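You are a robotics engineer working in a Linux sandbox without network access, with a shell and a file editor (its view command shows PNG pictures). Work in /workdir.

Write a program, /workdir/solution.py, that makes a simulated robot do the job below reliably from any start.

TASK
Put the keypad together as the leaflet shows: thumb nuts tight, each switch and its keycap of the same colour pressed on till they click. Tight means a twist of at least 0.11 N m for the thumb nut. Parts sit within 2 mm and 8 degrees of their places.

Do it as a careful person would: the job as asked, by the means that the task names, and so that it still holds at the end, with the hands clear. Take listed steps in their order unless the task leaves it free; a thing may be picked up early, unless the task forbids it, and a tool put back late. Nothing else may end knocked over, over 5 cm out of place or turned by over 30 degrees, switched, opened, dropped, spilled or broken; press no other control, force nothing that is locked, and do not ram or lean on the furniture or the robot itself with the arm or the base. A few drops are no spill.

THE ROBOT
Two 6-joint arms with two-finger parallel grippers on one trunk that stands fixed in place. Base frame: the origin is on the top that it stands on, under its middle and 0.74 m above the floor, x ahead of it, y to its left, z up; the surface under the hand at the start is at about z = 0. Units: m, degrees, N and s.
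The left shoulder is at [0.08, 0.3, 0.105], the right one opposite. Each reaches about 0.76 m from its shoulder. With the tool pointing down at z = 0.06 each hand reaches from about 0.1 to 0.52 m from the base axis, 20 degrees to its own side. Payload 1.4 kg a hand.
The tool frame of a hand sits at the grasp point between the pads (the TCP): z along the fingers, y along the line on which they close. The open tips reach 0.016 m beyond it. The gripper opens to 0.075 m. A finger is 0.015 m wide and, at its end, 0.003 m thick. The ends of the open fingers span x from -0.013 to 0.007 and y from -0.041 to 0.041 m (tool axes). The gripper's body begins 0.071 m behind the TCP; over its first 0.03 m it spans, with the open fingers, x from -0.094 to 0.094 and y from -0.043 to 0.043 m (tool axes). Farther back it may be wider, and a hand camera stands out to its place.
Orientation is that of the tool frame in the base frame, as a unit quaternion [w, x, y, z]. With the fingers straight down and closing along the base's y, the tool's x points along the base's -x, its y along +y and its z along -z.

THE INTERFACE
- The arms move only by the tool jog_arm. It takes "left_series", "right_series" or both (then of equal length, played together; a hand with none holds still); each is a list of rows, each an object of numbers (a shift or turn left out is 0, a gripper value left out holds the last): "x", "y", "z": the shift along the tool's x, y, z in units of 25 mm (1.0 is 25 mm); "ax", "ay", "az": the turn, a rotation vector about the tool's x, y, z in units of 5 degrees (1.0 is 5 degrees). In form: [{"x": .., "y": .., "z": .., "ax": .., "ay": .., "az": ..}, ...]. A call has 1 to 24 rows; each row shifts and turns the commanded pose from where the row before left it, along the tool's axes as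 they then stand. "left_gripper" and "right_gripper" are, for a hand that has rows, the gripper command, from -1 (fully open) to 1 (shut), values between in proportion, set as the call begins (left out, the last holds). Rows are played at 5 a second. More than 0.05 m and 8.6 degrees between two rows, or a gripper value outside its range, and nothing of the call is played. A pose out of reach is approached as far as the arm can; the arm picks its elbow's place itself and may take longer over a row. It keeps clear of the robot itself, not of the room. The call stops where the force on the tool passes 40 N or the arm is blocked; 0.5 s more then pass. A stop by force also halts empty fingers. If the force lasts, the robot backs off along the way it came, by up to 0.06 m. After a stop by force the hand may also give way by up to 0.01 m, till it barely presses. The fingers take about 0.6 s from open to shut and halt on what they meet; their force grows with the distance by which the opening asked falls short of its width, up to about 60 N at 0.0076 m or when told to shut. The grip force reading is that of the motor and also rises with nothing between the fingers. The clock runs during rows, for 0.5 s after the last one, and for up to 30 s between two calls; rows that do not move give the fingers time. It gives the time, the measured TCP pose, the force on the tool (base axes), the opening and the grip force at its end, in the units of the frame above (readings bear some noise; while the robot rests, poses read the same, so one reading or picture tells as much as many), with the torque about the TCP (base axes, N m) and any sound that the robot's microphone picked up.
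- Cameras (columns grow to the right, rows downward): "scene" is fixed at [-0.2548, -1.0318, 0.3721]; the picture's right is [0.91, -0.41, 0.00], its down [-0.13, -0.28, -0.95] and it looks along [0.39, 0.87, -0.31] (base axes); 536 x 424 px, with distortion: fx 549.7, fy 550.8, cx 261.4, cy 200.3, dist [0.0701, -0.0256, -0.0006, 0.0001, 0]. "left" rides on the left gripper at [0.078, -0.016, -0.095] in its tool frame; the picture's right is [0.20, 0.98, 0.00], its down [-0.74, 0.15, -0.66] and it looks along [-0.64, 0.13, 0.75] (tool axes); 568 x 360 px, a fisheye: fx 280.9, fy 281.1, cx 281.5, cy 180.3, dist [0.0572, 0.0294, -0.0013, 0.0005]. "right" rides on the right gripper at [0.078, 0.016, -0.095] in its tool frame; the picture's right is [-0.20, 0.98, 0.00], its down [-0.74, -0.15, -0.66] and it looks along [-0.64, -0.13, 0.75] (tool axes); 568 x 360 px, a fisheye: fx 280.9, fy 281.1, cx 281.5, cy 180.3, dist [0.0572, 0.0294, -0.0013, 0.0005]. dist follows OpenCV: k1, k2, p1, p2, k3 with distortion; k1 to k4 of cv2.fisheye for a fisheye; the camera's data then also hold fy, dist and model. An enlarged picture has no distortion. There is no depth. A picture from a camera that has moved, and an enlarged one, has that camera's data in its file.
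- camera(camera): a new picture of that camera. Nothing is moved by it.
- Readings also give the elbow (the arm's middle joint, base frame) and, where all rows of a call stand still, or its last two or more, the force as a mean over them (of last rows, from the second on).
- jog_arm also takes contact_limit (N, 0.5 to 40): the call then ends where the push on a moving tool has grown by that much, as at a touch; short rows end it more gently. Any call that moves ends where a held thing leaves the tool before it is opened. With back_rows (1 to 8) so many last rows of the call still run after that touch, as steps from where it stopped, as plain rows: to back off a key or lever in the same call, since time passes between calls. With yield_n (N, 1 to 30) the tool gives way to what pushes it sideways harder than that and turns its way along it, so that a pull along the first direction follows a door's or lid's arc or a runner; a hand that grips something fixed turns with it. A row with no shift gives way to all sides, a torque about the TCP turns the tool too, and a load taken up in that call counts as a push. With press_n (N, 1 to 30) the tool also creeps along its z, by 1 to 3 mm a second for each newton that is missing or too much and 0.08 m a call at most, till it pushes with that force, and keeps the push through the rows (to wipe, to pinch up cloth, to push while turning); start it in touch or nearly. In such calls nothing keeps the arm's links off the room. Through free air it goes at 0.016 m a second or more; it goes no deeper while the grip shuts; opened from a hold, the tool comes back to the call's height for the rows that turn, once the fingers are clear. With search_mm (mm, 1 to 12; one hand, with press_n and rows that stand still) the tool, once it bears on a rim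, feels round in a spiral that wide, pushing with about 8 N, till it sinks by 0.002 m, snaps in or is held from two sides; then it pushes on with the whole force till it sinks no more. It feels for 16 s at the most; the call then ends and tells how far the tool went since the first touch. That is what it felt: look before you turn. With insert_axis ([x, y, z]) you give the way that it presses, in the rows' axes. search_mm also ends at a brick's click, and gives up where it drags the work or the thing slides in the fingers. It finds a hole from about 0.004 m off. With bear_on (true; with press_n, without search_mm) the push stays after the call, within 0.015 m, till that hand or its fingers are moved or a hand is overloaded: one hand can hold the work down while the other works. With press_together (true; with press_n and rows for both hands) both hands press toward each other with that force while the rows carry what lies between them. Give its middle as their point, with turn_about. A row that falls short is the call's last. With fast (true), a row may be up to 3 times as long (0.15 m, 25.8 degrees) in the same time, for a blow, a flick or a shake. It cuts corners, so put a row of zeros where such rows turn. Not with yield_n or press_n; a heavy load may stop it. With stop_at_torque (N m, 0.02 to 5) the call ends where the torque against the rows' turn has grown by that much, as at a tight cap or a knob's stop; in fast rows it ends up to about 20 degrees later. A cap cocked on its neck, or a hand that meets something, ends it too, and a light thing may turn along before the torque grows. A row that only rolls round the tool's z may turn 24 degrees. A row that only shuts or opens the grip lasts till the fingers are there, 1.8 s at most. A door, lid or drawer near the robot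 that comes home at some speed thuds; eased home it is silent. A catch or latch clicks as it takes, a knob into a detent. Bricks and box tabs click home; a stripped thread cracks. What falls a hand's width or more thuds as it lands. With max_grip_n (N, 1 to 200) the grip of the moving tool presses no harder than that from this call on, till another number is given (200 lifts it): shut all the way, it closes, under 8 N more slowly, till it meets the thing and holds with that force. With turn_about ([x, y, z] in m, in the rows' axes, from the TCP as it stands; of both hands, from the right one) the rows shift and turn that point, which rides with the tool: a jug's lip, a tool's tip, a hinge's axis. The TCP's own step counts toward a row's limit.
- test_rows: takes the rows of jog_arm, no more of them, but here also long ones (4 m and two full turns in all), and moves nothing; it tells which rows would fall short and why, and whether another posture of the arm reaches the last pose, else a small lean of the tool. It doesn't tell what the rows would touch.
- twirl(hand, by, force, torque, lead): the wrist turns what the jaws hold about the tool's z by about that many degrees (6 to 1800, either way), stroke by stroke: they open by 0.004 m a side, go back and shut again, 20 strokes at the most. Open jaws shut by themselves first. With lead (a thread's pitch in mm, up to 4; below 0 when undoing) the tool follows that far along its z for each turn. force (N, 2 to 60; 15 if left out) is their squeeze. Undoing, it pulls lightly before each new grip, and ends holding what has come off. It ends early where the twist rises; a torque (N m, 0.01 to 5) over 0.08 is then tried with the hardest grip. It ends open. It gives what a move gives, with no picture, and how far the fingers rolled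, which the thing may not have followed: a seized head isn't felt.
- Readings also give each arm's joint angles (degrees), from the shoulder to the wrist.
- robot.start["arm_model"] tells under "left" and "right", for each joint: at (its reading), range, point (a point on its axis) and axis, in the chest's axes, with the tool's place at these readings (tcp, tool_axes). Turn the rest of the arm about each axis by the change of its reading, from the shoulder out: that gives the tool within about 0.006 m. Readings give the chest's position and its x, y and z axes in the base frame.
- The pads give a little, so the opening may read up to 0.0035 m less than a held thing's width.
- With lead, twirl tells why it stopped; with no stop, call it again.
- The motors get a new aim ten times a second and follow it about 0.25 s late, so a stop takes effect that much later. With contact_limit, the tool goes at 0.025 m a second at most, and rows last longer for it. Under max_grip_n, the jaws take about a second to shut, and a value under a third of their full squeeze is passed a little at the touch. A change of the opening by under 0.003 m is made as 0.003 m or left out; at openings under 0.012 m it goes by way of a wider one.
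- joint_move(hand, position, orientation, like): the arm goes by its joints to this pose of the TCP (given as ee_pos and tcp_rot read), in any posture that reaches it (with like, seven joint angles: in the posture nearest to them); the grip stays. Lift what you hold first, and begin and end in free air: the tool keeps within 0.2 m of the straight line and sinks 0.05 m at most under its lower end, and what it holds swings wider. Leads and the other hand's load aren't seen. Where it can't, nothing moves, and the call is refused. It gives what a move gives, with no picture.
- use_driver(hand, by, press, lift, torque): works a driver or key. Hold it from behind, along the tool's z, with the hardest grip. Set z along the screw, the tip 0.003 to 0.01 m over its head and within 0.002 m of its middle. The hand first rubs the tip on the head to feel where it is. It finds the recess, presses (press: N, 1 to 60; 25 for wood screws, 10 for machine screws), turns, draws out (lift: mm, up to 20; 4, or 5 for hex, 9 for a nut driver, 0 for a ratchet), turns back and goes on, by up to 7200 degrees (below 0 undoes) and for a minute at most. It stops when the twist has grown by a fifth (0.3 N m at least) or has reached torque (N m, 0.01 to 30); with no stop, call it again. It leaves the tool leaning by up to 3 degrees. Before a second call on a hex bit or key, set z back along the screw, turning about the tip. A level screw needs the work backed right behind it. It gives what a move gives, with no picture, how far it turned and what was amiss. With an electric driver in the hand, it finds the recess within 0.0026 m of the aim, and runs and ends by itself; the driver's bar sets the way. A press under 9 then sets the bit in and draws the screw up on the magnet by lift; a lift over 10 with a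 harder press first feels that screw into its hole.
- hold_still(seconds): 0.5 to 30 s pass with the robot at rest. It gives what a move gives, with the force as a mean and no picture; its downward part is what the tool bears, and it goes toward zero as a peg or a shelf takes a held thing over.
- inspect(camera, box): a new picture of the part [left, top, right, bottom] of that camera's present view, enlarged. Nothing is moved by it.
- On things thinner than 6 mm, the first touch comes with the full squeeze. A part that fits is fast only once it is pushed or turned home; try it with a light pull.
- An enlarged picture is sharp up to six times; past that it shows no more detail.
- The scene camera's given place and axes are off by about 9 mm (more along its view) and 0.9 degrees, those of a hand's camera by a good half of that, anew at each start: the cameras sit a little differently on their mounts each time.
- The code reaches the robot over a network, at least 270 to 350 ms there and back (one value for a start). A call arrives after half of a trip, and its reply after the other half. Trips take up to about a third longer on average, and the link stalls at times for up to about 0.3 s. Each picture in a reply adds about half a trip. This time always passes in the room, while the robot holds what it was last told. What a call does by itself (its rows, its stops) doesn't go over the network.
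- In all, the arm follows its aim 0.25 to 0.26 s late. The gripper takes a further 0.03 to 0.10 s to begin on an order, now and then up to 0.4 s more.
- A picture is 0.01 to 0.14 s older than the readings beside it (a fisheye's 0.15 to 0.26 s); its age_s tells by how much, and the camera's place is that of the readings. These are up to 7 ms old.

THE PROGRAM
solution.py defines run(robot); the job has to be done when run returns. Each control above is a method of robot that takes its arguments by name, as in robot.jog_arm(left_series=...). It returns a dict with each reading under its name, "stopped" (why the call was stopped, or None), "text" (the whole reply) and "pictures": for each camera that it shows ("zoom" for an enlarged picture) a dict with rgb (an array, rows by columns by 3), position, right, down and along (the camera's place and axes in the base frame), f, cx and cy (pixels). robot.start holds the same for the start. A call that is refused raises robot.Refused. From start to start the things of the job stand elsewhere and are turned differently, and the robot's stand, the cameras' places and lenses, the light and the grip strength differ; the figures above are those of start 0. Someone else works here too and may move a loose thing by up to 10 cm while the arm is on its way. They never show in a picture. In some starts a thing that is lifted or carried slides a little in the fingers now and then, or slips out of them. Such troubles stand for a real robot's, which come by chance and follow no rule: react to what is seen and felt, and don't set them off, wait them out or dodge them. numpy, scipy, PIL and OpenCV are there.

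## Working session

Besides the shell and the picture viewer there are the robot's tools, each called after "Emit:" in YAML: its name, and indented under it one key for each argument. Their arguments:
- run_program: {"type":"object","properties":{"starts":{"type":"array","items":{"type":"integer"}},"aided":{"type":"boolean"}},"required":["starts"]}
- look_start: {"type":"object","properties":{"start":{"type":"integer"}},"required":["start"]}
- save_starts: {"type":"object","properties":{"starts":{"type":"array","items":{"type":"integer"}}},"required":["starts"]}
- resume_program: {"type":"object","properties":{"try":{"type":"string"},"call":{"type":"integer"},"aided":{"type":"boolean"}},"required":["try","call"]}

Start 0 reads:
t: 0.0
left_ee_pos: [0.3977, 0.297, 0.1143]
left_tcp_rot: [-0.011, 0.0, 1.0, -0.002]
left_ft_force: [-0.8, 0.0, -0.7]
left_torque: [-0.01, 0.0, 0.0]
left_grip_width: 0.075
left_gripper_force: 0.0
left_joint angles: [0.3, 25.7, 0.0, 75.6, 79.9, 89.8, 0.3]
left_elbow: [0.1951, 0.299, 0.3431]
right_ee_pos: [0.3977, -0.2972, 0.1211]
right_tcp_rot: [-0.014, 0.0, 1.0, 0.002]
right_ft_force: [-0.5, 0.2, 0.3]
right_torque: [0.01, 0.01, 0.01]
right_grip_width: 0.075
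right_gripper_force: 0.1
right_joint angles: [0.4, 26.2, 0.0, 73.4, 82.0, 89.8, 0.3]
right_elbow: [0.1969, -0.2991, 0.3422]
chest position: [0.0, 0.0, 0.1051]
chest axes: [[1.0, 0.0, 0.0], [0.0, 1.0, 0.0], [0.0, 0.0, 1.0]]
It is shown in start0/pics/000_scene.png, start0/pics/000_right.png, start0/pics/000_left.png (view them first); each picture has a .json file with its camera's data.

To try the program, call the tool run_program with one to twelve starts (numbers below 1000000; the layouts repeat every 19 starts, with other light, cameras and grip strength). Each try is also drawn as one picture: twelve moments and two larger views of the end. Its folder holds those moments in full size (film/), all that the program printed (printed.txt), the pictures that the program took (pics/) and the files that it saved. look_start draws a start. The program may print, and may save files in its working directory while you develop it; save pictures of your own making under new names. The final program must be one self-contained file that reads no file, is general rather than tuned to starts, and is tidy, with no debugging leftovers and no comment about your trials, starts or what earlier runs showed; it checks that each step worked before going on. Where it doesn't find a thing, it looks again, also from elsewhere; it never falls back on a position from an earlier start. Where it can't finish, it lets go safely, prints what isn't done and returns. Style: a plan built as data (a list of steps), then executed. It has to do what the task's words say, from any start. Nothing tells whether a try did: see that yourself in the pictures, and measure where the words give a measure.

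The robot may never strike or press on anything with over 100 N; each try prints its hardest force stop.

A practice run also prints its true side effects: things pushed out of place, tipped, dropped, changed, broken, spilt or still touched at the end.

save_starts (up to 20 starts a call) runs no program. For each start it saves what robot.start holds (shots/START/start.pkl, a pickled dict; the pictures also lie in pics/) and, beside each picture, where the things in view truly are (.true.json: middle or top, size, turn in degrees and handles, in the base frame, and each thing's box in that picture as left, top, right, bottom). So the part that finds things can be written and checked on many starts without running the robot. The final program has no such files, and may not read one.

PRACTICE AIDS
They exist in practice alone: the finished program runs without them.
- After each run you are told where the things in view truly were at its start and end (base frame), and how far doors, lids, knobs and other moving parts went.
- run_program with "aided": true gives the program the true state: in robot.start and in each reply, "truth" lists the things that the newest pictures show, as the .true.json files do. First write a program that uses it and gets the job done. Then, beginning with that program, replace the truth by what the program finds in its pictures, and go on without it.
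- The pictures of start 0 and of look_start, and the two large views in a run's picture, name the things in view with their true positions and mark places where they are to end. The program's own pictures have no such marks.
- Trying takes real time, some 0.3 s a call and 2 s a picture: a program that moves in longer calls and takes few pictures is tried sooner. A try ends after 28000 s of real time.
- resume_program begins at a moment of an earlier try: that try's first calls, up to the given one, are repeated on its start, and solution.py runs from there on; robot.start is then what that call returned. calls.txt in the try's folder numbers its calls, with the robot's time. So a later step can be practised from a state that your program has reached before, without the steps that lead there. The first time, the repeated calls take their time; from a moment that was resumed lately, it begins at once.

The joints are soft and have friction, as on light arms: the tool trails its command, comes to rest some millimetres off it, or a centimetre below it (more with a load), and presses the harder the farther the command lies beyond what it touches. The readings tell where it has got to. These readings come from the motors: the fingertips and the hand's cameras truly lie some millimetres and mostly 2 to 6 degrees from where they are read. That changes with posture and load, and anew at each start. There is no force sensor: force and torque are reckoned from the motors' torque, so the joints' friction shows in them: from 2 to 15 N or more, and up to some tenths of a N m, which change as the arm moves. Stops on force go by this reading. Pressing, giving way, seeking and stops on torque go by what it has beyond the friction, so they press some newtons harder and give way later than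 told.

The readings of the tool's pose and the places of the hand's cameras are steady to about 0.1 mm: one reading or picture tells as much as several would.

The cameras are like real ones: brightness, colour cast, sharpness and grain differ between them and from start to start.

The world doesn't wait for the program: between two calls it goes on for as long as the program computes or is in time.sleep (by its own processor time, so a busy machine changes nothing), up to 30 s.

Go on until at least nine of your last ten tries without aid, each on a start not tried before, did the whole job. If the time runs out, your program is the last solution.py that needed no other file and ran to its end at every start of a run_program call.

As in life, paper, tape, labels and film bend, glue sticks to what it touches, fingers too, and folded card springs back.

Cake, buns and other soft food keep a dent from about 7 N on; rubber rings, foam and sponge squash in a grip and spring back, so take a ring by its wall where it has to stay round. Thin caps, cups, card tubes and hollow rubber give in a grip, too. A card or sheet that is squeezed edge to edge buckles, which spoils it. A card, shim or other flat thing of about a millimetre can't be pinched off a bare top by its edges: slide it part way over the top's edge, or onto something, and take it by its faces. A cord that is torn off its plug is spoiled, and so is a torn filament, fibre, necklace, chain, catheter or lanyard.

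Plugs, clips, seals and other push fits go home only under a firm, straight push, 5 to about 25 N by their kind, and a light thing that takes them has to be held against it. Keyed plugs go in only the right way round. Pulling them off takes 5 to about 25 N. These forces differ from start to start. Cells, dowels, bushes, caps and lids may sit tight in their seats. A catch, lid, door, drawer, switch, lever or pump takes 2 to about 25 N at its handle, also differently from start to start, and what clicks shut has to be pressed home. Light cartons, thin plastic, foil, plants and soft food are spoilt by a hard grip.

```bash
cd /workdir; ls -laR . | head -50; cat start0/pics/*.json; nproc; free -g; python3 -c "import cv2, scipy, numpy; print(cv2.__version__, scipy.__version__, numpy.__version__)"
```

```text
.:
total 16
drwxr-xr-x  4 agent agent 4096 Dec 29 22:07 .
drwxr-xr-x 22 root  root  4096 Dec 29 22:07 ..
drwxr-xr-x  2 agent agent 4096 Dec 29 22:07 pics
drwxr-xr-x  3 agent agent 4096 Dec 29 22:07 start0

./pics:
total 8
drwxr-xr-x 2 agent agent 4096 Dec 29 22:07 .
drwxr-xr-x 4 agent agent 4096 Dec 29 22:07 ..

./start0:
total 12
drwxr-xr-x 3 agent agent 4096 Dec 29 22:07 .
drwxr-xr-x 4 agent agent 4096 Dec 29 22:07 ..
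drwxr-xr-x 2 agent agent 4096 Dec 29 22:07 pics

./start0/pics:
total 840
drwxr-xr-x 2 agent agent   4096 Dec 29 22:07 .
drwxr-xr-x 3 agent agent   4096 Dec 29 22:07 ..
-rw-r--r-- 1 agent agent    271 Jan  1  1970 000_left.json
-rw-r--r-- 1 agent agent 190079 Jan  1  1970 000_left.png
-rw-r--r-- 1 agent agent    275 Jan  1  1970 000_right.json
-rw-r--r-- 1 agent agent 261514 Jan  1  1970 000_right.png
-rw-r--r-- 1 agent agent    278 Jan  1  1970 000_scene.json
-rw-r--r-- 1 agent agent 382011 Jan  1  1970 000_scene.png
{"position": [0.3217, 0.2803, 0.211], "right": [-0.2033, 0.9791, 0.002], "down": [0.7518, 0.1548, 0.641], "along": [0.6273, 0.1318, -0.7675], "f": 280.9, "cx": 281.5, "cy": 180.3, "fy": 281.1, "dist": [0.0572, 0.0294, -0.0013, 0.0005], "model": "fisheye", "age_s": 0.216}{"position": [0.3224, -0.2808, 0.2183], "right": [0.2019, 0.9794, -0.0009], "down": [0.7565, -0.1553, 0.6352], "along": [0.622, -0.129, -0.7723], "f": 280.9, "cx": 281.5, "cy": 180.3, "fy": 281.1, "dist": [0.0572, 0.0294, -0.0013, 0.0005], "model": "fisheye", "age_s": 0.171}{"position": [-0.2548, -1.0318, 0.3721], "right": [0.9112, -0.412, 0.0], "down": [-0.1264, -0.2795, -0.9518], "along": [0.3922, 0.8672, -0.3067], "f": 549.7, "cx": 261.4, "cy": 200.3, "fy": 550.8, "dist": [0.0701, -0.0256, -0.0006, 0.0001, 0], "model": "radial", "age_s": 0.023}2
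               total        used        free      shared  buff/cache   available
Mem:               3           0           3           0           0           3
Swap:              0           0           0
4.12.0 1.16.1 2.3.5
```

View /workdir/start0/pics/000_scene.png

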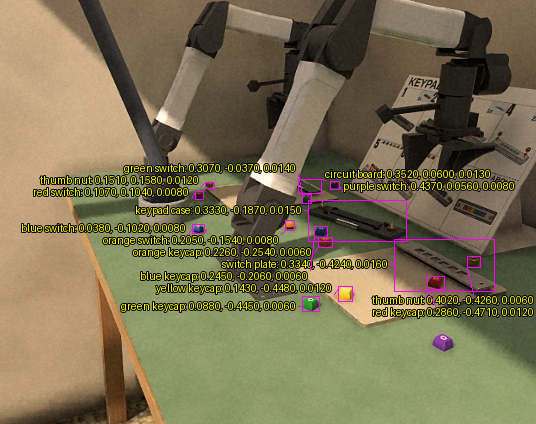

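View /workdir/start0/pics/000_right.png

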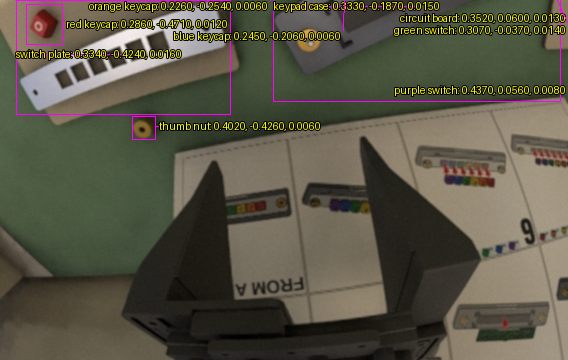

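View /workdir/start0/pics/000_left.png

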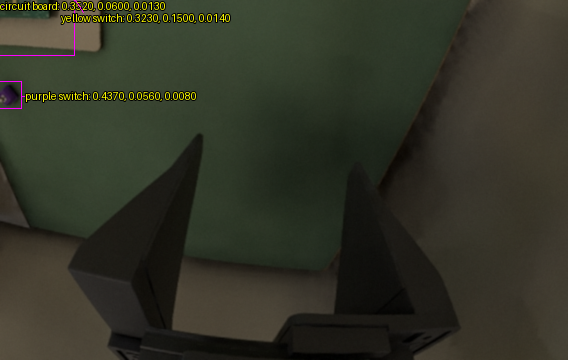

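Emit:
save_starts:
  starts: [0,1,2,3,4,5,6,7,8,9,10,11,12,13,14,15,16,17,18]

```text
shots/0: start.pkl, pics/000_scene.true.json, pics/000_right.true.json, pics/000_left.true.json
shots/1: start.pkl, pics/000_scene.true.json, pics/000_right.true.json, pics/000_left.true.json
shots/2: start.pkl, pics/000_scene.true.json, pics/000_right.true.json, pics/000_left.true.json
shots/3: start.pkl, pics/000_scene.true.json, pics/000_right.true.json, pics/000_left.true.json
shots/4: start.pkl, pics/000_scene.true.json, pics/000_right.true.json, pics/000_left.true.json
shots/5: start.pkl, pics/000_scene.true.json, pics/000_right.true.json, pics/000_left.true.json
shots/6: start.pkl, pics/000_scene.true.json, pics/000_right.true.json, pics/000_left.true.json
shots/7: start.pkl, pics/000_scene.true.json, pics/000_right.true.json, pics/000_left.true.json
shots/8: start.pkl, pics/000_scene.true.json, pics/000_right.true.json, pics/000_left.true.json
shots/9: start.pkl, pics/000_scene.true.json, pics/000_right.true.json, pics/000_left.true.json
shots/10: start.pkl, pics/000_scene.true.json, pics/000_right.true.json, pics/000_left.true.json
shots/11: start.pkl, pics/000_scene.true.json, pics/000_right.true.json, pics/000_left.true.json
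shots/12: start.pkl, pics/000_scene.true.json, pics/000_right.true.json, pics/000_left.true.json
shots/13: start.pkl, pics/000_scene.true.json, pics/000_right.true.json, pics/000_left.true.json
shots/14: start.pkl, pics/000_scene.true.json, pics/000_right.true.json, pics/000_left.true.json
shots/15: start.pkl, pics/000_scene.true.json, pics/000_right.true.json, pics/000_left.true.json
shots/16: start.pkl, pics/000_scene.true.json, pics/000_right.true.json, pics/000_left.true.json
shots/17: start.pkl, pics/000_scene.true.json, pics/000_right.true.json, pics/000_left.true.json
shots/18: start.pkl, pics/000_scene.true.json, pics/000_right.true.json, pics/000_left.true.json
```

```bash
cd /workdir; ls shots/0 shots/0/pics; cat shots/0/pics/000_scene.true.json; echo; python3 -c "
import pickle
d=pickle.load(open('shots/0/start.pkl','rb'))
for k,v in d.items():
    if k=='pictures':
        for c,p in v.items():
            print(c,{a:(b if a!='rgb' else b.shape) for a,b in p.items()})
    else: print(k,repr(v))
"
```

```text
shots/0:
pics
start.pkl

shots/0/pics:
000_left.json
000_left.png
000_left.true.json
000_right.json
000_right.png
000_right.true.json
000_scene.json
000_scene.png
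000_scene.true.json
{"time_s": 0.0, "things": [{"name": "keypad case", "centre": [0.333, -0.187, 0.015], "size": [0.204, 0.054, 0.03], "yaw": -72.0, "tilt": 0, "foot_top_z": [0.0, 0.03], "box": [308, 200, 406, 241]}, {"name": "circuit board", "centre": [0.352, 0.06, 0.013], "size": [0.126, 0.034, 0.005], "yaw": -90.0, "tilt": 0, "foot_top_z": [0.011, 0.016], "box": [298, 179, 321, 193]}, {"name": "switch plate", "centre": [0.334, -0.424, 0.016], "size": [0.194, 0.034, 0.004], "yaw": -90.0, "tilt": 0, "foot_top_z": [0.014, 0.018], "box": [394, 239, 494, 291]}, {"name": "thumb nut", "centre": [0.151, 0.158, 0.012], "size": [0.018, 0.018, 0.012], "yaw": -114.0, "tilt": 0, "foot_top_z": [0.006, 0.018], "box": [205, 182, 214, 188]}, {"name": "thumb nut", "centre": [0.402, -0.426, 0.006], "size": [0.018, 0.018, 0.012], "yaw": -81.0, "tilt": 0, "foot_top_z": [0.0, 0.012], "box": [467, 256, 480, 267]}, {"name": "red switch", "centre": [0.107, 0.104, 0.008], "size": [0.016, 0.016, 0.016], "yaw": -6.0, "tilt": 0, "foot_top_z": [0.0, 0.016], "box": [195, 191, 203, 199]}, {"name": "orange switch", "centre": [0.205, -0.154, 0.008], "size": [0.016, 0.016, 0.016], "yaw": 74.0, "tilt": 0, "foot_top_z": [0.0, 0.016], "box": [285, 220, 294, 230]}, {"name": "yellow switch", "centre": [0.323, 0.15, 0.014], "size": [0.016, 0.016, 0.016], "yaw": 28.0, "tilt": 0, "foot_top_z": [0.006, 0.022]}, {"name": "green switch", "centre": [0.307, -0.037, 0.014], "size": [0.016, 0.016, 0.016], "yaw": 131.0, "tilt": 0, "foot_top_z": [0.006, 0.022], "box": [302, 194, 311, 203]}, {"name": "blue switch", "centre": [0.038, -0.102, 0.008], "size": [0.016, 0.016, 0.016], "yaw": -143.0, "tilt": 0, "foot_top_z": [0.0, 0.016], "box": [192, 224, 204, 233]}, {"name": "purple switch", "centre": [0.437, 0.056, 0.008],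 "size": [0.016, 0.016, 0.016], "yaw": 127.0, "tilt": 0, "foot_top_z": [0.0, 0.016], "box": [330, 181, 339, 189]}, {"name": "red keycap", "centre": [0.286, -0.471, 0.012], "size": [0.018, 0.018, 0.012], "yaw": 30.0, "tilt": 0, "foot_top_z": [0.006, 0.018], "box": [427, 276, 444, 289]}, {"name": "orange keycap", "centre": [0.226, -0.254, 0.006], "size": [0.018, 0.018, 0.012], "yaw": -160.0, "tilt": 0, "foot_top_z": [0.0, 0.012], "box": [318, 237, 332, 247]}, {"name": "yellow keycap", "centre": [0.143, -0.448, 0.012], "size": [0.018, 0.018, 0.012], "yaw": 45.0, "tilt": 0, "foot_top_z": [0.006, 0.018], "box": [338, 286, 352, 301]}, {"name": "green keycap", "centre": [0.088, -0.445, 0.006], "size": [0.018, 0.018, 0.012], "yaw": -156.0, "tilt": 0, "foot_top_z": [0.0, 0.012], "box": [302, 296, 319, 311]}, {"name": "blue keycap", "centre": [0.245, -0.206, 0.006], "size": [0.018, 0.018, 0.012], "yaw": 35.0, "tilt": 0, "foot_top_z": [0.0, 0.012], "box": [314, 226, 327, 237]}]}
stopped None
text 't: 0.0\nleft_ee_pos: [0.3977, 0.297, 0.1143]\nleft_tcp_rot: [-0.011, 0.0, 1.0, -0.002]\nleft_ft_force: [-0.8, 0.0, -0.7]\nleft_torque: [-0.01, 0.0, 0.0]\nleft_grip_width: 0.075\nleft_gripper_force: 0.0\nleft_joint angles: [0.3, 25.7, 0.0, 75.6, 79.9, 89.8, 0.3]\nleft_elbow: [0.1951, 0.299, 0.3431]\nright_ee_pos: [0.3977, -0.2972, 0.1211]\nright_tcp_rot: [-0.014, 0.0, 1.0, 0.002]\nright_ft_force: [-0.5, 0.2, 0.3]\nright_torque: [0.01, 0.01, 0.01]\nright_grip_width: 0.075\nright_gripper_force: 0.1\nright_joint angles: [0.4, 26.2, 0.0, 73.4, 82.0, 89.8, 0.3]\nright_elbow: [0.1969, -0.2991, 0.3422]\nchest position: [0.0, 0.0, 0.1051]\nchest axes: [[1.0, 0.0, 0.0], [0.0, 1.0, 0.0], [0.0, 0.0, 1.0]]'
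t 0.0
left_ee_pos [0.3977, 0.297, 0.1143]
left_tcp_rot [-0.011, 0.0, 1.0, -0.002]
left_ft_force [-0.8, 0.0, -0.7]
left_torque [-0.01, 0.0, 0.0]
left_grip_width 0.075
left_gripper_force 0.0
left_joint angles [0.3, 25.7, 0.0, 75.6, 79.9, 89.8, 0.3]
left_elbow [0.1951, 0.299, 0.3431]
right_ee_pos [0.3977, -0.2972, 0.1211]
right_tcp_rot [-0.014, 0.0, 1.0, 0.002]
right_ft_force [-0.5, 0.2, 0.3]
right_torque [0.01, 0.01, 0.01]
right_grip_width 0.075
right_gripper_force 0.1
right_joint angles [0.4, 26.2, 0.0, 73.4, 82.0, 89.8, 0.3]
right_elbow [0.1969, -0.2991, 0.3422]
chest position [0.0, 0.0, 0.1051]
chest axes [[1.0, 0.0, 0.0], [0.0, 1.0, 0.0], [0.0, 0.0, 1.0]]
scene {'position': array([-0.2548, -1.0318,  0.3721]), 'right': array([ 0.9112, -0.412 ,  0.    ]), 'down': array([-0.1264, -0.2795, -0.9518]), 'along': array([ 0.3922,  0.8672, -0.3067]), 'f': 549.7, 'cx': 261.4, 'cy': 200.3, 'fy': 550.8, 'dist': array([ 0.0701, -0.0256, -0.0006,  0.0001,  0.    ]), 'model': 'radial', 'age_s': 0.023, 'rgb': (424, 536, 3)}
right {'position': array([ 0.3224, -0.2808,  0.2183]), 'right': array([ 2.019e-01,  9.794e-01, -9.000e-04]), 'down': array([ 0.7565, -0.1553,  0.6352]), 'along': array([ 0.622 , -0.129 , -0.7723]), 'f': 280.9, 'cx': 281.5, 'cy': 180.3, 'fy': 281.1, 'dist': array([ 0.0572,  0.0294, -0.0013,  0.0005]), 'model': 'fisheye', 'age_s': 0.171, 'rgb': (360, 568, 3)}
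left {'position': array([0.3217, 0.2803, 0.211 ]), 'right': array([-0.2033,  0.9791,  0.002 ]), 'down': array([0.7518, 0.1548, 0.641 ]), 'along': array([ 0.6273,  0.1318, -0.7675]), 'f': 280.9, 'cx': 281.5, 'cy': 180.3, 'fy': 281.1, 'dist': array([ 0.0572,  0.0294, -0.0013,  0.0005]), 'model': 'fisheye', 'age_s': 0.216, 'rgb': (360, 568, 3)}
arm_model {'left': {'at': [0.33, 25.74, 0.0, 75.62, 79.85, 89.77, 0.32], 'range': [[-148.0, 173.0], [-88.0, 118.0], [0.0, 0.0], [2.0, 175.0], [-88.0, 88.0], [2.0, 178.0], [-118.0, 118.0]], 'point': [[0.06, 0.3, -0.0409], [0.08, 0.2999, 0.0], [0.08, 0.2999, 0.0], [0.1946, 0.2992, 0.2378], [0.4467, 0.2978, 0.2484], [0.4846, 0.2976, 0.1736], [0.4443, 0.2977, 0.1391]], 'axis': [[0.0, 0.0, -1.0], [0.0057, 1.0, 0.0], [0.0, 0.0, 0.0], [0.0057, 1.0, 0.0], [0.0057, 1.0, 0.0], [0.9998, -0.0057, -0.0212], [0.0212, 0.0038, 0.9998]], 'slides': [False, False, False, False, False, False, False], 'tcp': [0.3976, 0.2972, 0.0091], 'tool_axes': [[-0.9998, 0.0001, 0.0212], [0.0, 1.0, -0.0038], [-0.0212, -0.0038, -0.9998]]}, 'right': {'at': [0.35, 26.23, 0.0, 73.41, 81.98, 89.79, 0.33], 'range': [[-148.0, 173.0], [-88.0, 118.0], [0.0, 0.0], [2.0, 175.0], [-88.0, 88.0], [2.0, 178.0], [-118.0, 118.0]], 'point': [[0.06, -0.3, -0.0409], [0.08, -0.2999, 0.0], [0.08, -0.2999, 0.0], [0.1967, -0.2991, 0.2369], [0.4482, -0.2976, 0.255], [0.4856, -0.2974, 0.1799], [0.4452, -0.2975, 0.1458]], 'axis': [[0.0, 0.0, 1.0], [-0.0062, 1.0, 0.0], [0.0, 0.0, 0.0], [-0.0062, 1.0, 0.0], [-0.0062, 1.0, 0.0], [-0.9996, -0.0062, 0.0282], [-0.0282, 0.0035, -0.9996]], 'slides': [False, False, False, False, False, False, False], 'tcp': [0.3975, -0.2971, 0.0161], 'tool_axes': [[-0.9996, -0.0004, 0.0282], [-0.0003, 1.0, 0.0035], [-0.0282, 0.0035, -0.9996]]}}
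```

```bash
cd /workdir; cat > mont.py <<'EOF'
import sys, cv2, numpy as np
def mont(files, out, cols=3, scale=1.0, label=True):
    ims=[cv2.imread(f) for f in files]
    h=max(i.shape[0] for i in ims); w=max(i.shape[1] for i in ims)
    h=int(h*scale); w=int(w*scale)
    rows=(len(ims)+cols-1)//cols
    M=np.zeros((rows*h,cols*w,3),np.uint8)
    for k,(i,f) in enumerate(zip(ims,files)):
        i=cv2.resize(i,None,fx=scale,fy=scale,interpolation=cv2.INTER_AREA if scale<1 else cv2.INTER_CUBIC)[:h,:w]
        if label: cv2.putText(i,f[-28:],(3,12),cv2.FONT_HERSHEY_SIMPLEX,0.4,(0,255,255),1)
        r,c=divmod(k,cols); M[r*h:r*h+i.shape[0],c*w:c*w+i.shape[1]]=i
    cv2.imwrite(out,M)
if __name__=='__main__':
    mont(sys.argv[4:],sys.argv[1],int(sys.argv[2]),float(sys.argv[3]))
EOF
mkdir -p v; python3 mont.py v/a.png 3 1 shots/{0,1,2,3,4,5,6,7,8}/pics/000_scene.png;  python3 mont.py v/b.png 3 1 shots/{9,10,11,12,13,14,15,16,17,18}/pics/000_scene.png
python3 - <<'EOF'
import json,pickle
for s in range(19):
    T={}
    nuts=[]
    for c in ['scene','left','right']:
        for t in json.load(open(f'shots/{s}/pics/000_{c}.true.json'))['things']:
            k=t['name']
            if k=='thumb nut': k+=str(t['centre'][:2])
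            T[k]=t
    d=pickle.load(open(f'shots/{s}/start.pkl','rb'))
    print('---',s,d['pictures']['scene']['position'],d['left_ee_pos'],d['right_ee_pos'])
    print('; '.join(f"{t['name']} {t['centre']} {t['yaw']:.0f}"+(f" {t['size']}" if t['size'][0]>0.03 else '') for k,t in T.items()))
EOF
```

```text
--- 0 [-0.2548 -1.0318  0.3721] [0.3977, 0.297, 0.1143] [0.3977, -0.2972, 0.1211]
keypad case [0.333, -0.187, 0.015] -72 [0.204, 0.054, 0.03]; circuit board [0.352, 0.06, 0.013] -90 [0.126, 0.034, 0.005]; switch plate [0.334, -0.424, 0.016] -90 [0.194, 0.034, 0.004]; thumb nut [0.151, 0.158, 0.012] -114; thumb nut [0.402, -0.426, 0.006] -81; red switch [0.107, 0.104, 0.008] -6; orange switch [0.205, -0.154, 0.008] 74; yellow switch [0.323, 0.15, 0.014] 28; green switch [0.307, -0.037, 0.014] 131; blue switch [0.038, -0.102, 0.008] -143; purple switch [0.437, 0.056, 0.008] 127; red keycap [0.286, -0.471, 0.012] 30; orange keycap [0.226, -0.254, 0.006] -160; yellow keycap [0.143, -0.448, 0.012] 45; green keycap [0.088, -0.445, 0.006] -156; blue keycap [0.245, -0.206, 0.006] 35
--- 1 [-0.0382 -0.1137  1.0223] [0.3971, 0.297, 0.114] [0.3978, -0.2971, 0.1203]
keypad case [0.253, -0.077, 0.015] 178 [0.204, 0.054, 0.03]; circuit board [0.477, 0.181, 0.013] -89 [0.126, 0.034, 0.005]; switch plate [0.462, -0.333, 0.016] -92 [0.194, 0.034, 0.004]; thumb nut [0.235, 0.183, 0.006] 101; thumb nut [0.177, -0.198, 0.006] 1; red switch [0.296, -0.013, 0.008] -106; orange switch [0.281, 0.143, 0.014] 180; yellow switch [0.224, -0.167, 0.008] 175; green switch [0.589, 0.195, 0.008] 84; blue switch [0.414, 0.215, 0.014] 127; purple switch [0.417, -0.055, 0.008] -10; red keycap [0.178, -0.495, 0.006] 164; orange keycap [0.4, -0.155, 0.006] -2; yellow keycap [0.302, -0.395, 0.012] 136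; green keycap [0.497, -0.039, 0.006] -108; blue keycap [0.28, -0.179, 0.006] -104
--- 2 [0.0551 0.0231 1.0433] [0.3969, 0.2965, 0.1129] [0.3983, -0.2968, 0.1197]
keypad case [0.3, 0.07, 0.015] -90 [0.204, 0.054, 0.03]; circuit board [0.397, 0.344, 0.013] -95 [0.126, 0.034, 0.005]; switch plate [0.347, -0.177, 0.016] -92 [0.194, 0.034, 0.004]; thumb nut [0.249, 0.201, 0.006] -30; thumb nut [0.364, -0.013, 0.006] -152; orange switch [0.449, 0.172, 0.008] -173; yellow switch [0.159, 0.279, 0.006] -13; green switch [0.39, 0.436, 0.014] -4; blue switch [0.29, 0.214, 0.008] -134; purple switch [0.107, 0.112, 0.008] -5; red keycap [0.432, -0.024, 0.006] 157; orange keycap [0.338, -0.312, 0.006] 57; yellow keycap [0.244, 0.037, 0.006] -173; green keycap [0.202, -0.254, 0.012] -58; blue keycap [0.132, -0.122, 0.01] 120; purple keycap [0.166, -0.017, 0.006] 84
--- 3 [ 0.0032 -0.1342  1.0043] [0.3986, 0.2967, 0.1123] [0.3989, -0.2973, 0.1272]
keypad case [0.224, 0.152, 0.015] 2 [0.204, 0.054, 0.03]; circuit board [0.452, 0.31, 0.013] -90 [0.126, 0.034, 0.005]; switch plate [0.368, -0.113, 0.016] -87 [0.194, 0.034, 0.004]; thumb nut [0.161, 0.231, 0.006] -65; thumb nut [0.444, -0.067, 0.006] -119; red switch [0.298, 0.39, 0.014] -79; orange switch [0.421, 0.128, 0.008] 145; yellow switch [0.404, 0.407, 0.014] 119; green switch [0.176, 0.357, 0.008] -74; blue switch [0.51, 0.318, 0.008] 161; purple switch [0.416, 0.215, 0.014] -164; red keycap [0.149, -0.021, 0.009] -14; orange keycap [0.472, 0.069, 0.006] -140; yellow keycap [0.314, -0.073, 0.012] 25; green keycap [0.415, 0.17, 0.006] 125; blue keycap [0.297, -0.25, 0.006] 110
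--- 4 [-0.0317 -0.3223  0.9211] [0.3982, 0.297, 0.1187] [0.3978, -0.2967, 0.1206]
keypad case [0.426, 0.211, 0.015] 78 [0.204, 0.054, 0.03]; circuit board [0.472, 0.452, 0.013] -87 [0.126, 0.034, 0.005]; switch plate [0.443, -0.019, 0.016] -92 [0.194, 0.034, 0.004]; thumb nut [0.181, 0.2, 0.006] -67; thumb nut [0.146, 0.146, 0.006] 122; red switch [0.393, 0.494, 0.014] 145; yellow switch [0.41, 0.539, 0.014] -4; blue switch [0.306, 0.593, 0.008] -9; purple switch [0.406, 0.331, 0.006] -78; red keycap [0.059, 0.059, 0.006] 50; orange keycap [0.259, 0.154, 0.006] 146; yellow keycap [0.57, -0.033, 0.006] 125; green keycap [0.353, 0.071, 0.012] 49; blue keycap [0.519, -0.099, 0.006] 164; purple keycap [0.182, 0.279, 0.006] 1; cell [0.37, -0.34, 0.015] -90 [0.065, 0.018, 0.018]
--- 5 [-0.0688 -0.3094  0.8805] [0.3969, 0.2972, 0.1137] [0.3973, -0.2973, 0.1213]
keypad case [0.356, 0.216, 0.015] -95 [0.204, 0.054, 0.03]; circuit board [0.452, 0.46, 0.013] -90 [0.126, 0.034, 0.005]; switch plate [0.45, -0.02, 0.016] -90 [0.194, 0.034, 0.004]; thumb nut [0.504, 0.455, 0.006] -40; thumb nut [0.356, -0.132, 0.008] 0; red switch [0.297, 0.394, 0.014] -88; orange switch [0.457, 0.191, 0.008] 150; yellow switch [0.295, 0.29, 0.008] 16; green switch [0.207, 0.423, 0.008] 121; blue switch [0.467, 0.368, 0.014] 136; purple switch [0.394, 0.477, 0.014] -153; red keycap [0.499, -0.012, 0.009] -63; orange keycap [0.309, -0.113, 0.012] -152; yellow keycap [0.57, -0.036, 0.006] -6; green keycap [0.276, 0.247, 0.006] -173; blue keycap [0.223, -0.148, 0.006] -15
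--- 6 [-0.2642 -0.5159  0.6498] [0.398, 0.2972, 0.1255] [0.3985, -0.2974, 0.128]
keypad case [0.356, 0.242, 0.015] -92 [0.204, 0.054, 0.03]; circuit board [0.461, 0.477, 0.013] -87 [0.126, 0.034, 0.005]; switch plate [0.453, -0.06, 0.016] -97 [0.194, 0.034, 0.004]; thumb nut [0.466, 0.573, 0.012] 65; thumb nut [0.278, -0.087, 0.012] -143; red switch [0.285, 0.158, 0.008] 102; orange switch [0.4, 0.56, 0.014] 29; yellow switch [0.266, 0.269, 0.008] 75; green switch [0.229, 0.552, 0.008] 178; blue switch [0.302, 0.377, 0.014] -161; purple switch [0.398, 0.434, 0.014] 49; red keycap [0.162, -0.013, 0.006] -34; orange keycap [0.211, 0.114, 0.006] -177; yellow keycap [0.308, 0.056, 0.012] -124; green keycap [0.35, -0.101, 0.012] 90; blue keycap [0.323, 0.098, 0.006] -114
--- 7 [-0.2174 -0.9775  0.4297] [0.3963, 0.2971, 0.114] [0.3977, -0.2976, 0.1208]
keypad case [0.36, -0.175, 0.015] -85 [0.204, 0.054, 0.03]; circuit board [0.43, 0.06, 0.013] -86 [0.126, 0.034, 0.005]; switch plate [0.444, -0.431, 0.016] -91 [0.194, 0.034, 0.004]; thumb nut [0.267, -0.129, 0.006] -152; thumb nut [0.291, -0.476, 0.012] 125; red switch [0.427, -0.183, 0.008] -129; orange switch [0.138, 0.191, 0.008] -38; yellow switch [0.199, -0.205, 0.008] -147; green switch [0.295, -0.294, 0.008] -118; blue switch [0.532, 0.093, 0.008] 137; purple switch [0.469, -0.097, 0.008] 142; red keycap [0.162, -0.344, 0.006] -13; orange keycap [0.174, -0.577, 0.006] -93; yellow keycap [0.39, -0.347, 0.012] -102; green keycap [0.258, -0.196, 0.006] 101; blue keycap [0.473, -0.17, 0.006] 89
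--- 8 [-0.0233 -1.2237  0.3749] [0.3981, 0.2965, 0.103] [0.3981, -0.2974, 0.1211]
keypad case [0.395, -0.024, 0.015] -17 [0.204, 0.054, 0.03]; circuit board [0.462, 0.166, 0.013] -85 [0.126, 0.034, 0.005]; switch plate [0.45, -0.32, 0.016] -90 [0.194, 0.034, 0.004]; thumb nut [0.301, 0.263, 0.008] -175; thumb nut [0.341, -0.427, 0.007] -157; orange switch [0.36, -0.188, 0.008] 55; yellow switch [0.388, -0.131, 0.008] 71; green switch [0.171, -0.08, 0.008] -116; blue switch [0.303, 0.127, 0.014] -15; purple switch [0.276, 0.213, 0.014] 20; red keycap [0.501, -0.121, 0.006] 88; orange keycap [0.25, -0.026, 0.006] 4; yellow keycap [0.318, -0.128, 0.006] -37; green keycap [0.397, -0.376, 0.012] 95; blue keycap [0.497, -0.344, 0.009] -101; purple keycap [0.231, -0.167, 0.006] -37
--- 9 [0.0294 0.4061 0.85  ] [0.3975, 0.2969, 0.1176] [0.3981, -0.2972, 0.1203]
keypad case [0.372, -0.084, 0.015] -10 [0.204, 0.054, 0.03]; circuit board [0.447, 0.159, 0.013] -84 [0.126, 0.034, 0.005]; switch plate [0.45, -0.32, 0.016] -90 [0.194, 0.034, 0.004]; thumb nut [0.249, -0.007, 0.006] -155; thumb nut [0.196, -0.377, 0.006] 85; orange switch [0.459, 0.072, 0.014] 153; yellow switch [0.227, 0.286, 0.008] -101; green switch [0.186, -0.128, 0.008] -96; blue switch [0.336, -0.013, 0.008] -8; purple switch [0.258, -0.18, 0.008] -175; red keycap [0.153, -0.183, 0.006] -52; orange keycap [0.488, -0.18, 0.006] -31; yellow keycap [0.205, -0.196, 0.006] -180; green keycap [0.226, -0.108, 0.006] -51; blue keycap [0.334, -0.379, 0.012] -112; purple keycap [0.532, -0.33, 0.006] 21
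--- 10 [ 0.0699 -0.2773  0.9838] [0.3981, 0.297, 0.1176] [0.3984, -0.2964, 0.1277]
keypad case [0.308, 0.071, 0.015] -87 [0.204, 0.054, 0.03]; circuit board [0.407, 0.321, 0.013] -94 [0.126, 0.034, 0.005]; switch plate [0.413, -0.165, 0.016] -94 [0.194, 0.034, 0.004]; thumb nut [0.244, 0.368, 0.012] 132; thumb nut [0.318, -0.318, 0.006] -11; red switch [0.412, 0.199, 0.006] 167; orange switch [0.114, 0.178, 0.008] -1; yellow switch [0.211, 0.139, 0.008] 28; green switch [0.274, 0.288, 0.014] 34; blue switch [0.323, 0.211, 0.008] 111; purple switch [0.142, 0.365, 0.008] -19; red keycap [0.039, -0.155, 0.006] -94; orange keycap [0.262, -0.111, 0.012] 152; yellow keycap [0.166, -0.132, 0.006] 154; green keycap [0.256, -0.299, 0.006] 79; blue keycap [0.22, 0.058, 0.006] 3
--- 11 [-0.1568 -0.4541  0.7645] [0.3947, 0.2969, 0.1051] [0.3978, -0.2973, 0.1184]
keypad case [0.384, 0.19, 0.015] -179 [0.204, 0.054, 0.03]; circuit board [0.431, 0.368, 0.013] -88 [0.126, 0.034, 0.005]; switch plate [0.452, -0.144, 0.016] -86 [0.194, 0.034, 0.004]; thumb nut [0.244, 0.452, 0.012] 146; thumb nut [0.292, -0.103, 0.012] 130; red switch [0.359, 0.304, 0.014] -71; orange switch [0.363, 0.458, 0.014] -88; yellow switch [0.458, 0.279, 0.014] 115; green switch [0.343, 0.125, 0.008] 110; blue switch [0.558, 0.289, 0.008] -120; purple switch [0.163, 0.343, 0.008] -177; red keycap [0.469, 0.088, 0.006] -162; orange keycap [0.15, 0.027, 0.006] -39; yellow keycap [0.375, -0.003, 0.006] 29; green keycap [0.193, -0.144, 0.006] 3; blue keycap [0.205, -0.082, 0.006] -160
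--- 12 [0.0561 0.0838 1.1018] [0.1873, 0.6274, 0.1107] [0.3983, -0.2973, 0.119]
keypad case [0.322, 0.235, 0.015] 178 [0.204, 0.054, 0.03]; circuit board [0.425, 0.607, 0.013] -82 [0.126, 0.034, 0.005]; switch plate [0.45, 0.08, 0.016] -90 [0.194, 0.034, 0.004]; thumb nut [0.425, 0.31, 0.006] -26; thumb nut [0.392, 0.412, 0.006] 137; red switch [0.218, 0.475, 0.008] 113; orange switch [0.273, 0.36, 0.008] 126; yellow switch [0.331, 0.561, 0.014] -171; green switch [0.37, 0.37, 0.008] 171; blue switch [0.608, 0.559, 0.008] -131; purple switch [0.364, 0.622, 0.014] 77; red keycap [0.172, 0.081, 0.006] -47; orange keycap [0.284, 0.118, 0.012] -88; yellow keycap [0.162, 0.222, 0.006] -38; green keycap [0.254, 0.304, 0.006] 106; blue keycap [0.165, 0.409, 0.006] -118
--- 13 [0.0399 0.038  0.9995] [0.3957, 0.2974, 0.1263] [0.3997, -0.2972, 0.1273]
keypad case [0.347, 0.037, 0.015] -89 [0.204, 0.054, 0.03]; circuit board [0.444, 0.273, 0.013] -95 [0.126, 0.034, 0.005]; switch plate [0.45, -0.22, 0.016] -90 [0.194, 0.034, 0.004]; thumb nut [0.418, 0.372, 0.012] 93; thumb nut [0.202, -0.237, 0.006] 29; red switch [0.244, -0.011, 0.008] -43; orange switch [0.408, 0.024, 0.008] -18; yellow switch [0.476, -0.028, 0.008] 92; green switch [0.489, 0.201, 0.008] 20; blue switch [0.404, 0.145, 0.008] -105; purple switch [0.339, 0.262, 0.014] -147; red keycap [0.542, -0.232, 0.006] -55; orange keycap [0.405, -0.229, 0.012] 142; yellow keycap [0.223, -0.077, 0.006] 167; green keycap [0.454, -0.361, 0.006] -50; blue keycap [0.271, -0.158, 0.012] 162
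--- 14 [-0.1386 -0.9667  0.4338] [0.3979, 0.2967, 0.1056] [0.3977, -0.2974, 0.1204]
keypad case [0.232, -0.227, 0.015] -10 [0.204, 0.054, 0.03]; circuit board [0.465, 0.052, 0.013] -92 [0.126, 0.034, 0.005]; switch plate [0.459, -0.435, 0.016] -93 [0.194, 0.034, 0.004]; thumb nut [0.117, 0.015, 0.006] -175; thumb nut [0.128, -0.386, 0.006] -77; red switch [0.436, -0.122, 0.008] -138; orange switch [0.382, 0.145, 0.014] -19; yellow switch [0.329, 0.153, 0.014] 132; green switch [0.302, -0.089, 0.008] 13; blue switch [0.261, -0.144, 0.008] -22; purple switch [0.49, -0.214, 0.008] -176; red keycap [0.406, -0.266, 0.006] -21; orange keycap [0.196, -0.555, 0.006] 45; yellow keycap [0.174, -0.299, 0.006] -146; green keycap [0.449, -0.179, 0.006] -7; blue keycap [0.506, -0.408, 0.01] -11
--- 15 [ 0.0277 -0.0906  1.079 ] [0.3953, 0.2973, 0.1173] [0.3965, -0.2968, 0.1238]
keypad case [0.108, 0.077, 0.015] 100 [0.204, 0.054, 0.03]; circuit board [0.402, 0.26, 0.013] -90 [0.126, 0.034, 0.005]; switch plate [0.395, -0.203, 0.016] -89 [0.194, 0.034, 0.004]; thumb nut [0.225, 0.176, 0.012] 99; thumb nut [0.363, 0.08, 0.006] 120; red switch [0.453, 0.334, 0.008] -114; orange switch [0.272, 0.279, 0.014] 51; yellow switch [0.503, 0.289, 0.008] -48; green switch [0.26, 0.359, 0.014] -144; blue switch [0.372, 0.379, 0.007] 67; purple switch [0.136, 0.23, 0.008] 53; red keycap [0.434, -0.25, 0.012] 9; orange keycap [0.338, 0.025, 0.006] 83; yellow keycap [0.307, -0.39, 0.006] 64; green keycap [0.218, -0.063, 0.006] 163; blue keycap [0.113, -0.12, 0.006] 92
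--- 16 [ 0.0068 -0.4259  0.9485] [0.3969, 0.2967, 0.1189] [0.3988, -0.2974, 0.1255]
keypad case [0.289, 0.072, 0.015] 117 [0.204, 0.054, 0.03]; circuit board [0.463, 0.312, 0.013] -91 [0.126, 0.034, 0.005]; switch plate [0.463, -0.148, 0.016] -88 [0.194, 0.034, 0.004]; thumb nut [0.397, 0.025, 0.006] 169; red switch [0.296, 0.257, 0.014] -169; orange switch [0.594, 0.313, 0.008] -34; yellow switch [0.498, 0.022, 0.008] 65; green switch [0.199, 0.283, 0.008] 70; blue switch [0.428, 0.198, 0.008] -65; purple switch [0.286, 0.398, 0.014] -124; red keycap [0.26, -0.093, 0.012] -41; orange keycap [0.151, 0.026, 0.006] -3; yellow keycap [0.379, -0.069, 0.012] -175; green keycap [0.402, 0.096, 0.006] -93; blue keycap [0.379, -0.182, 0.012] 83; purple keycap [0.452, 0.144, 0.006] 163
--- 17 [0.0644 0.1683 1.1486] [0.3985, 0.2972, 0.1255] [0.3988, -0.2973, 0.1271]
keypad case [0.346, 0.214, 0.015] -93 [0.204, 0.054, 0.03]; circuit board [0.393, 0.475, 0.013] -80 [0.126, 0.034, 0.005]; switch plate [0.472, -0.037, 0.016] -96 [0.194, 0.034, 0.004]; thumb nut [0.462, 0.303, 0.006] 163; thumb nut [0.425, 0.262, 0.006] -143; red switch [0.475, 0.351, 0.008] -3; orange switch [0.409, 0.307, 0.008] 94; yellow switch [0.233, 0.196, 0.008] 143; green switch [0.579, 0.527, 0.008] 52; blue switch [0.194, 0.163, 0.008] -152; purple switch [0.215, 0.386, 0.014] 17; red keycap [0.468, 0.239, 0.006] 3; orange keycap [0.48, 0.171, 0.006] -150; yellow keycap [0.194, 0.04, 0.006] -4; green keycap [0.433, 0.063, 0.012] 159; blue keycap [0.31, 0.061, 0.012] 57
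--- 18 [ 0.0235 -0.0308  1.0421] [0.397, 0.2968, 0.1137] [0.3979, -0.2969, 0.121]
keypad case [0.34, -0.083, 0.015] -90 [0.204, 0.054, 0.03]; circuit board [0.449, 0.186, 0.013] -84 [0.126, 0.034, 0.005]; switch plate [0.448, -0.323, 0.016] -88 [0.194, 0.034, 0.004]; thumb nut [0.335, 0.103, 0.012] 47; thumb nut [0.377, -0.421, 0.012] -125; red switch [0.271, 0.203, 0.014] -160; orange switch [0.213, 0.01, 0.008] -98; yellow switch [0.16, -0.078, 0.008] 152; green switch [0.142, 0.306, 0.008] 1; blue switch [0.407, -0.001, 0.008] 112; purple switch [0.256, -0.059, 0.008] 89; red keycap [0.491, -0.261, 0.01] 16; orange keycap [0.234, -0.316, 0.011] -28; yellow keycap [0.392, -0.289, 0.012] -76; green keycap [0.267, -0.499, 0.006] -93; blue keycap [0.455, -0.13, 0.006] 29
```

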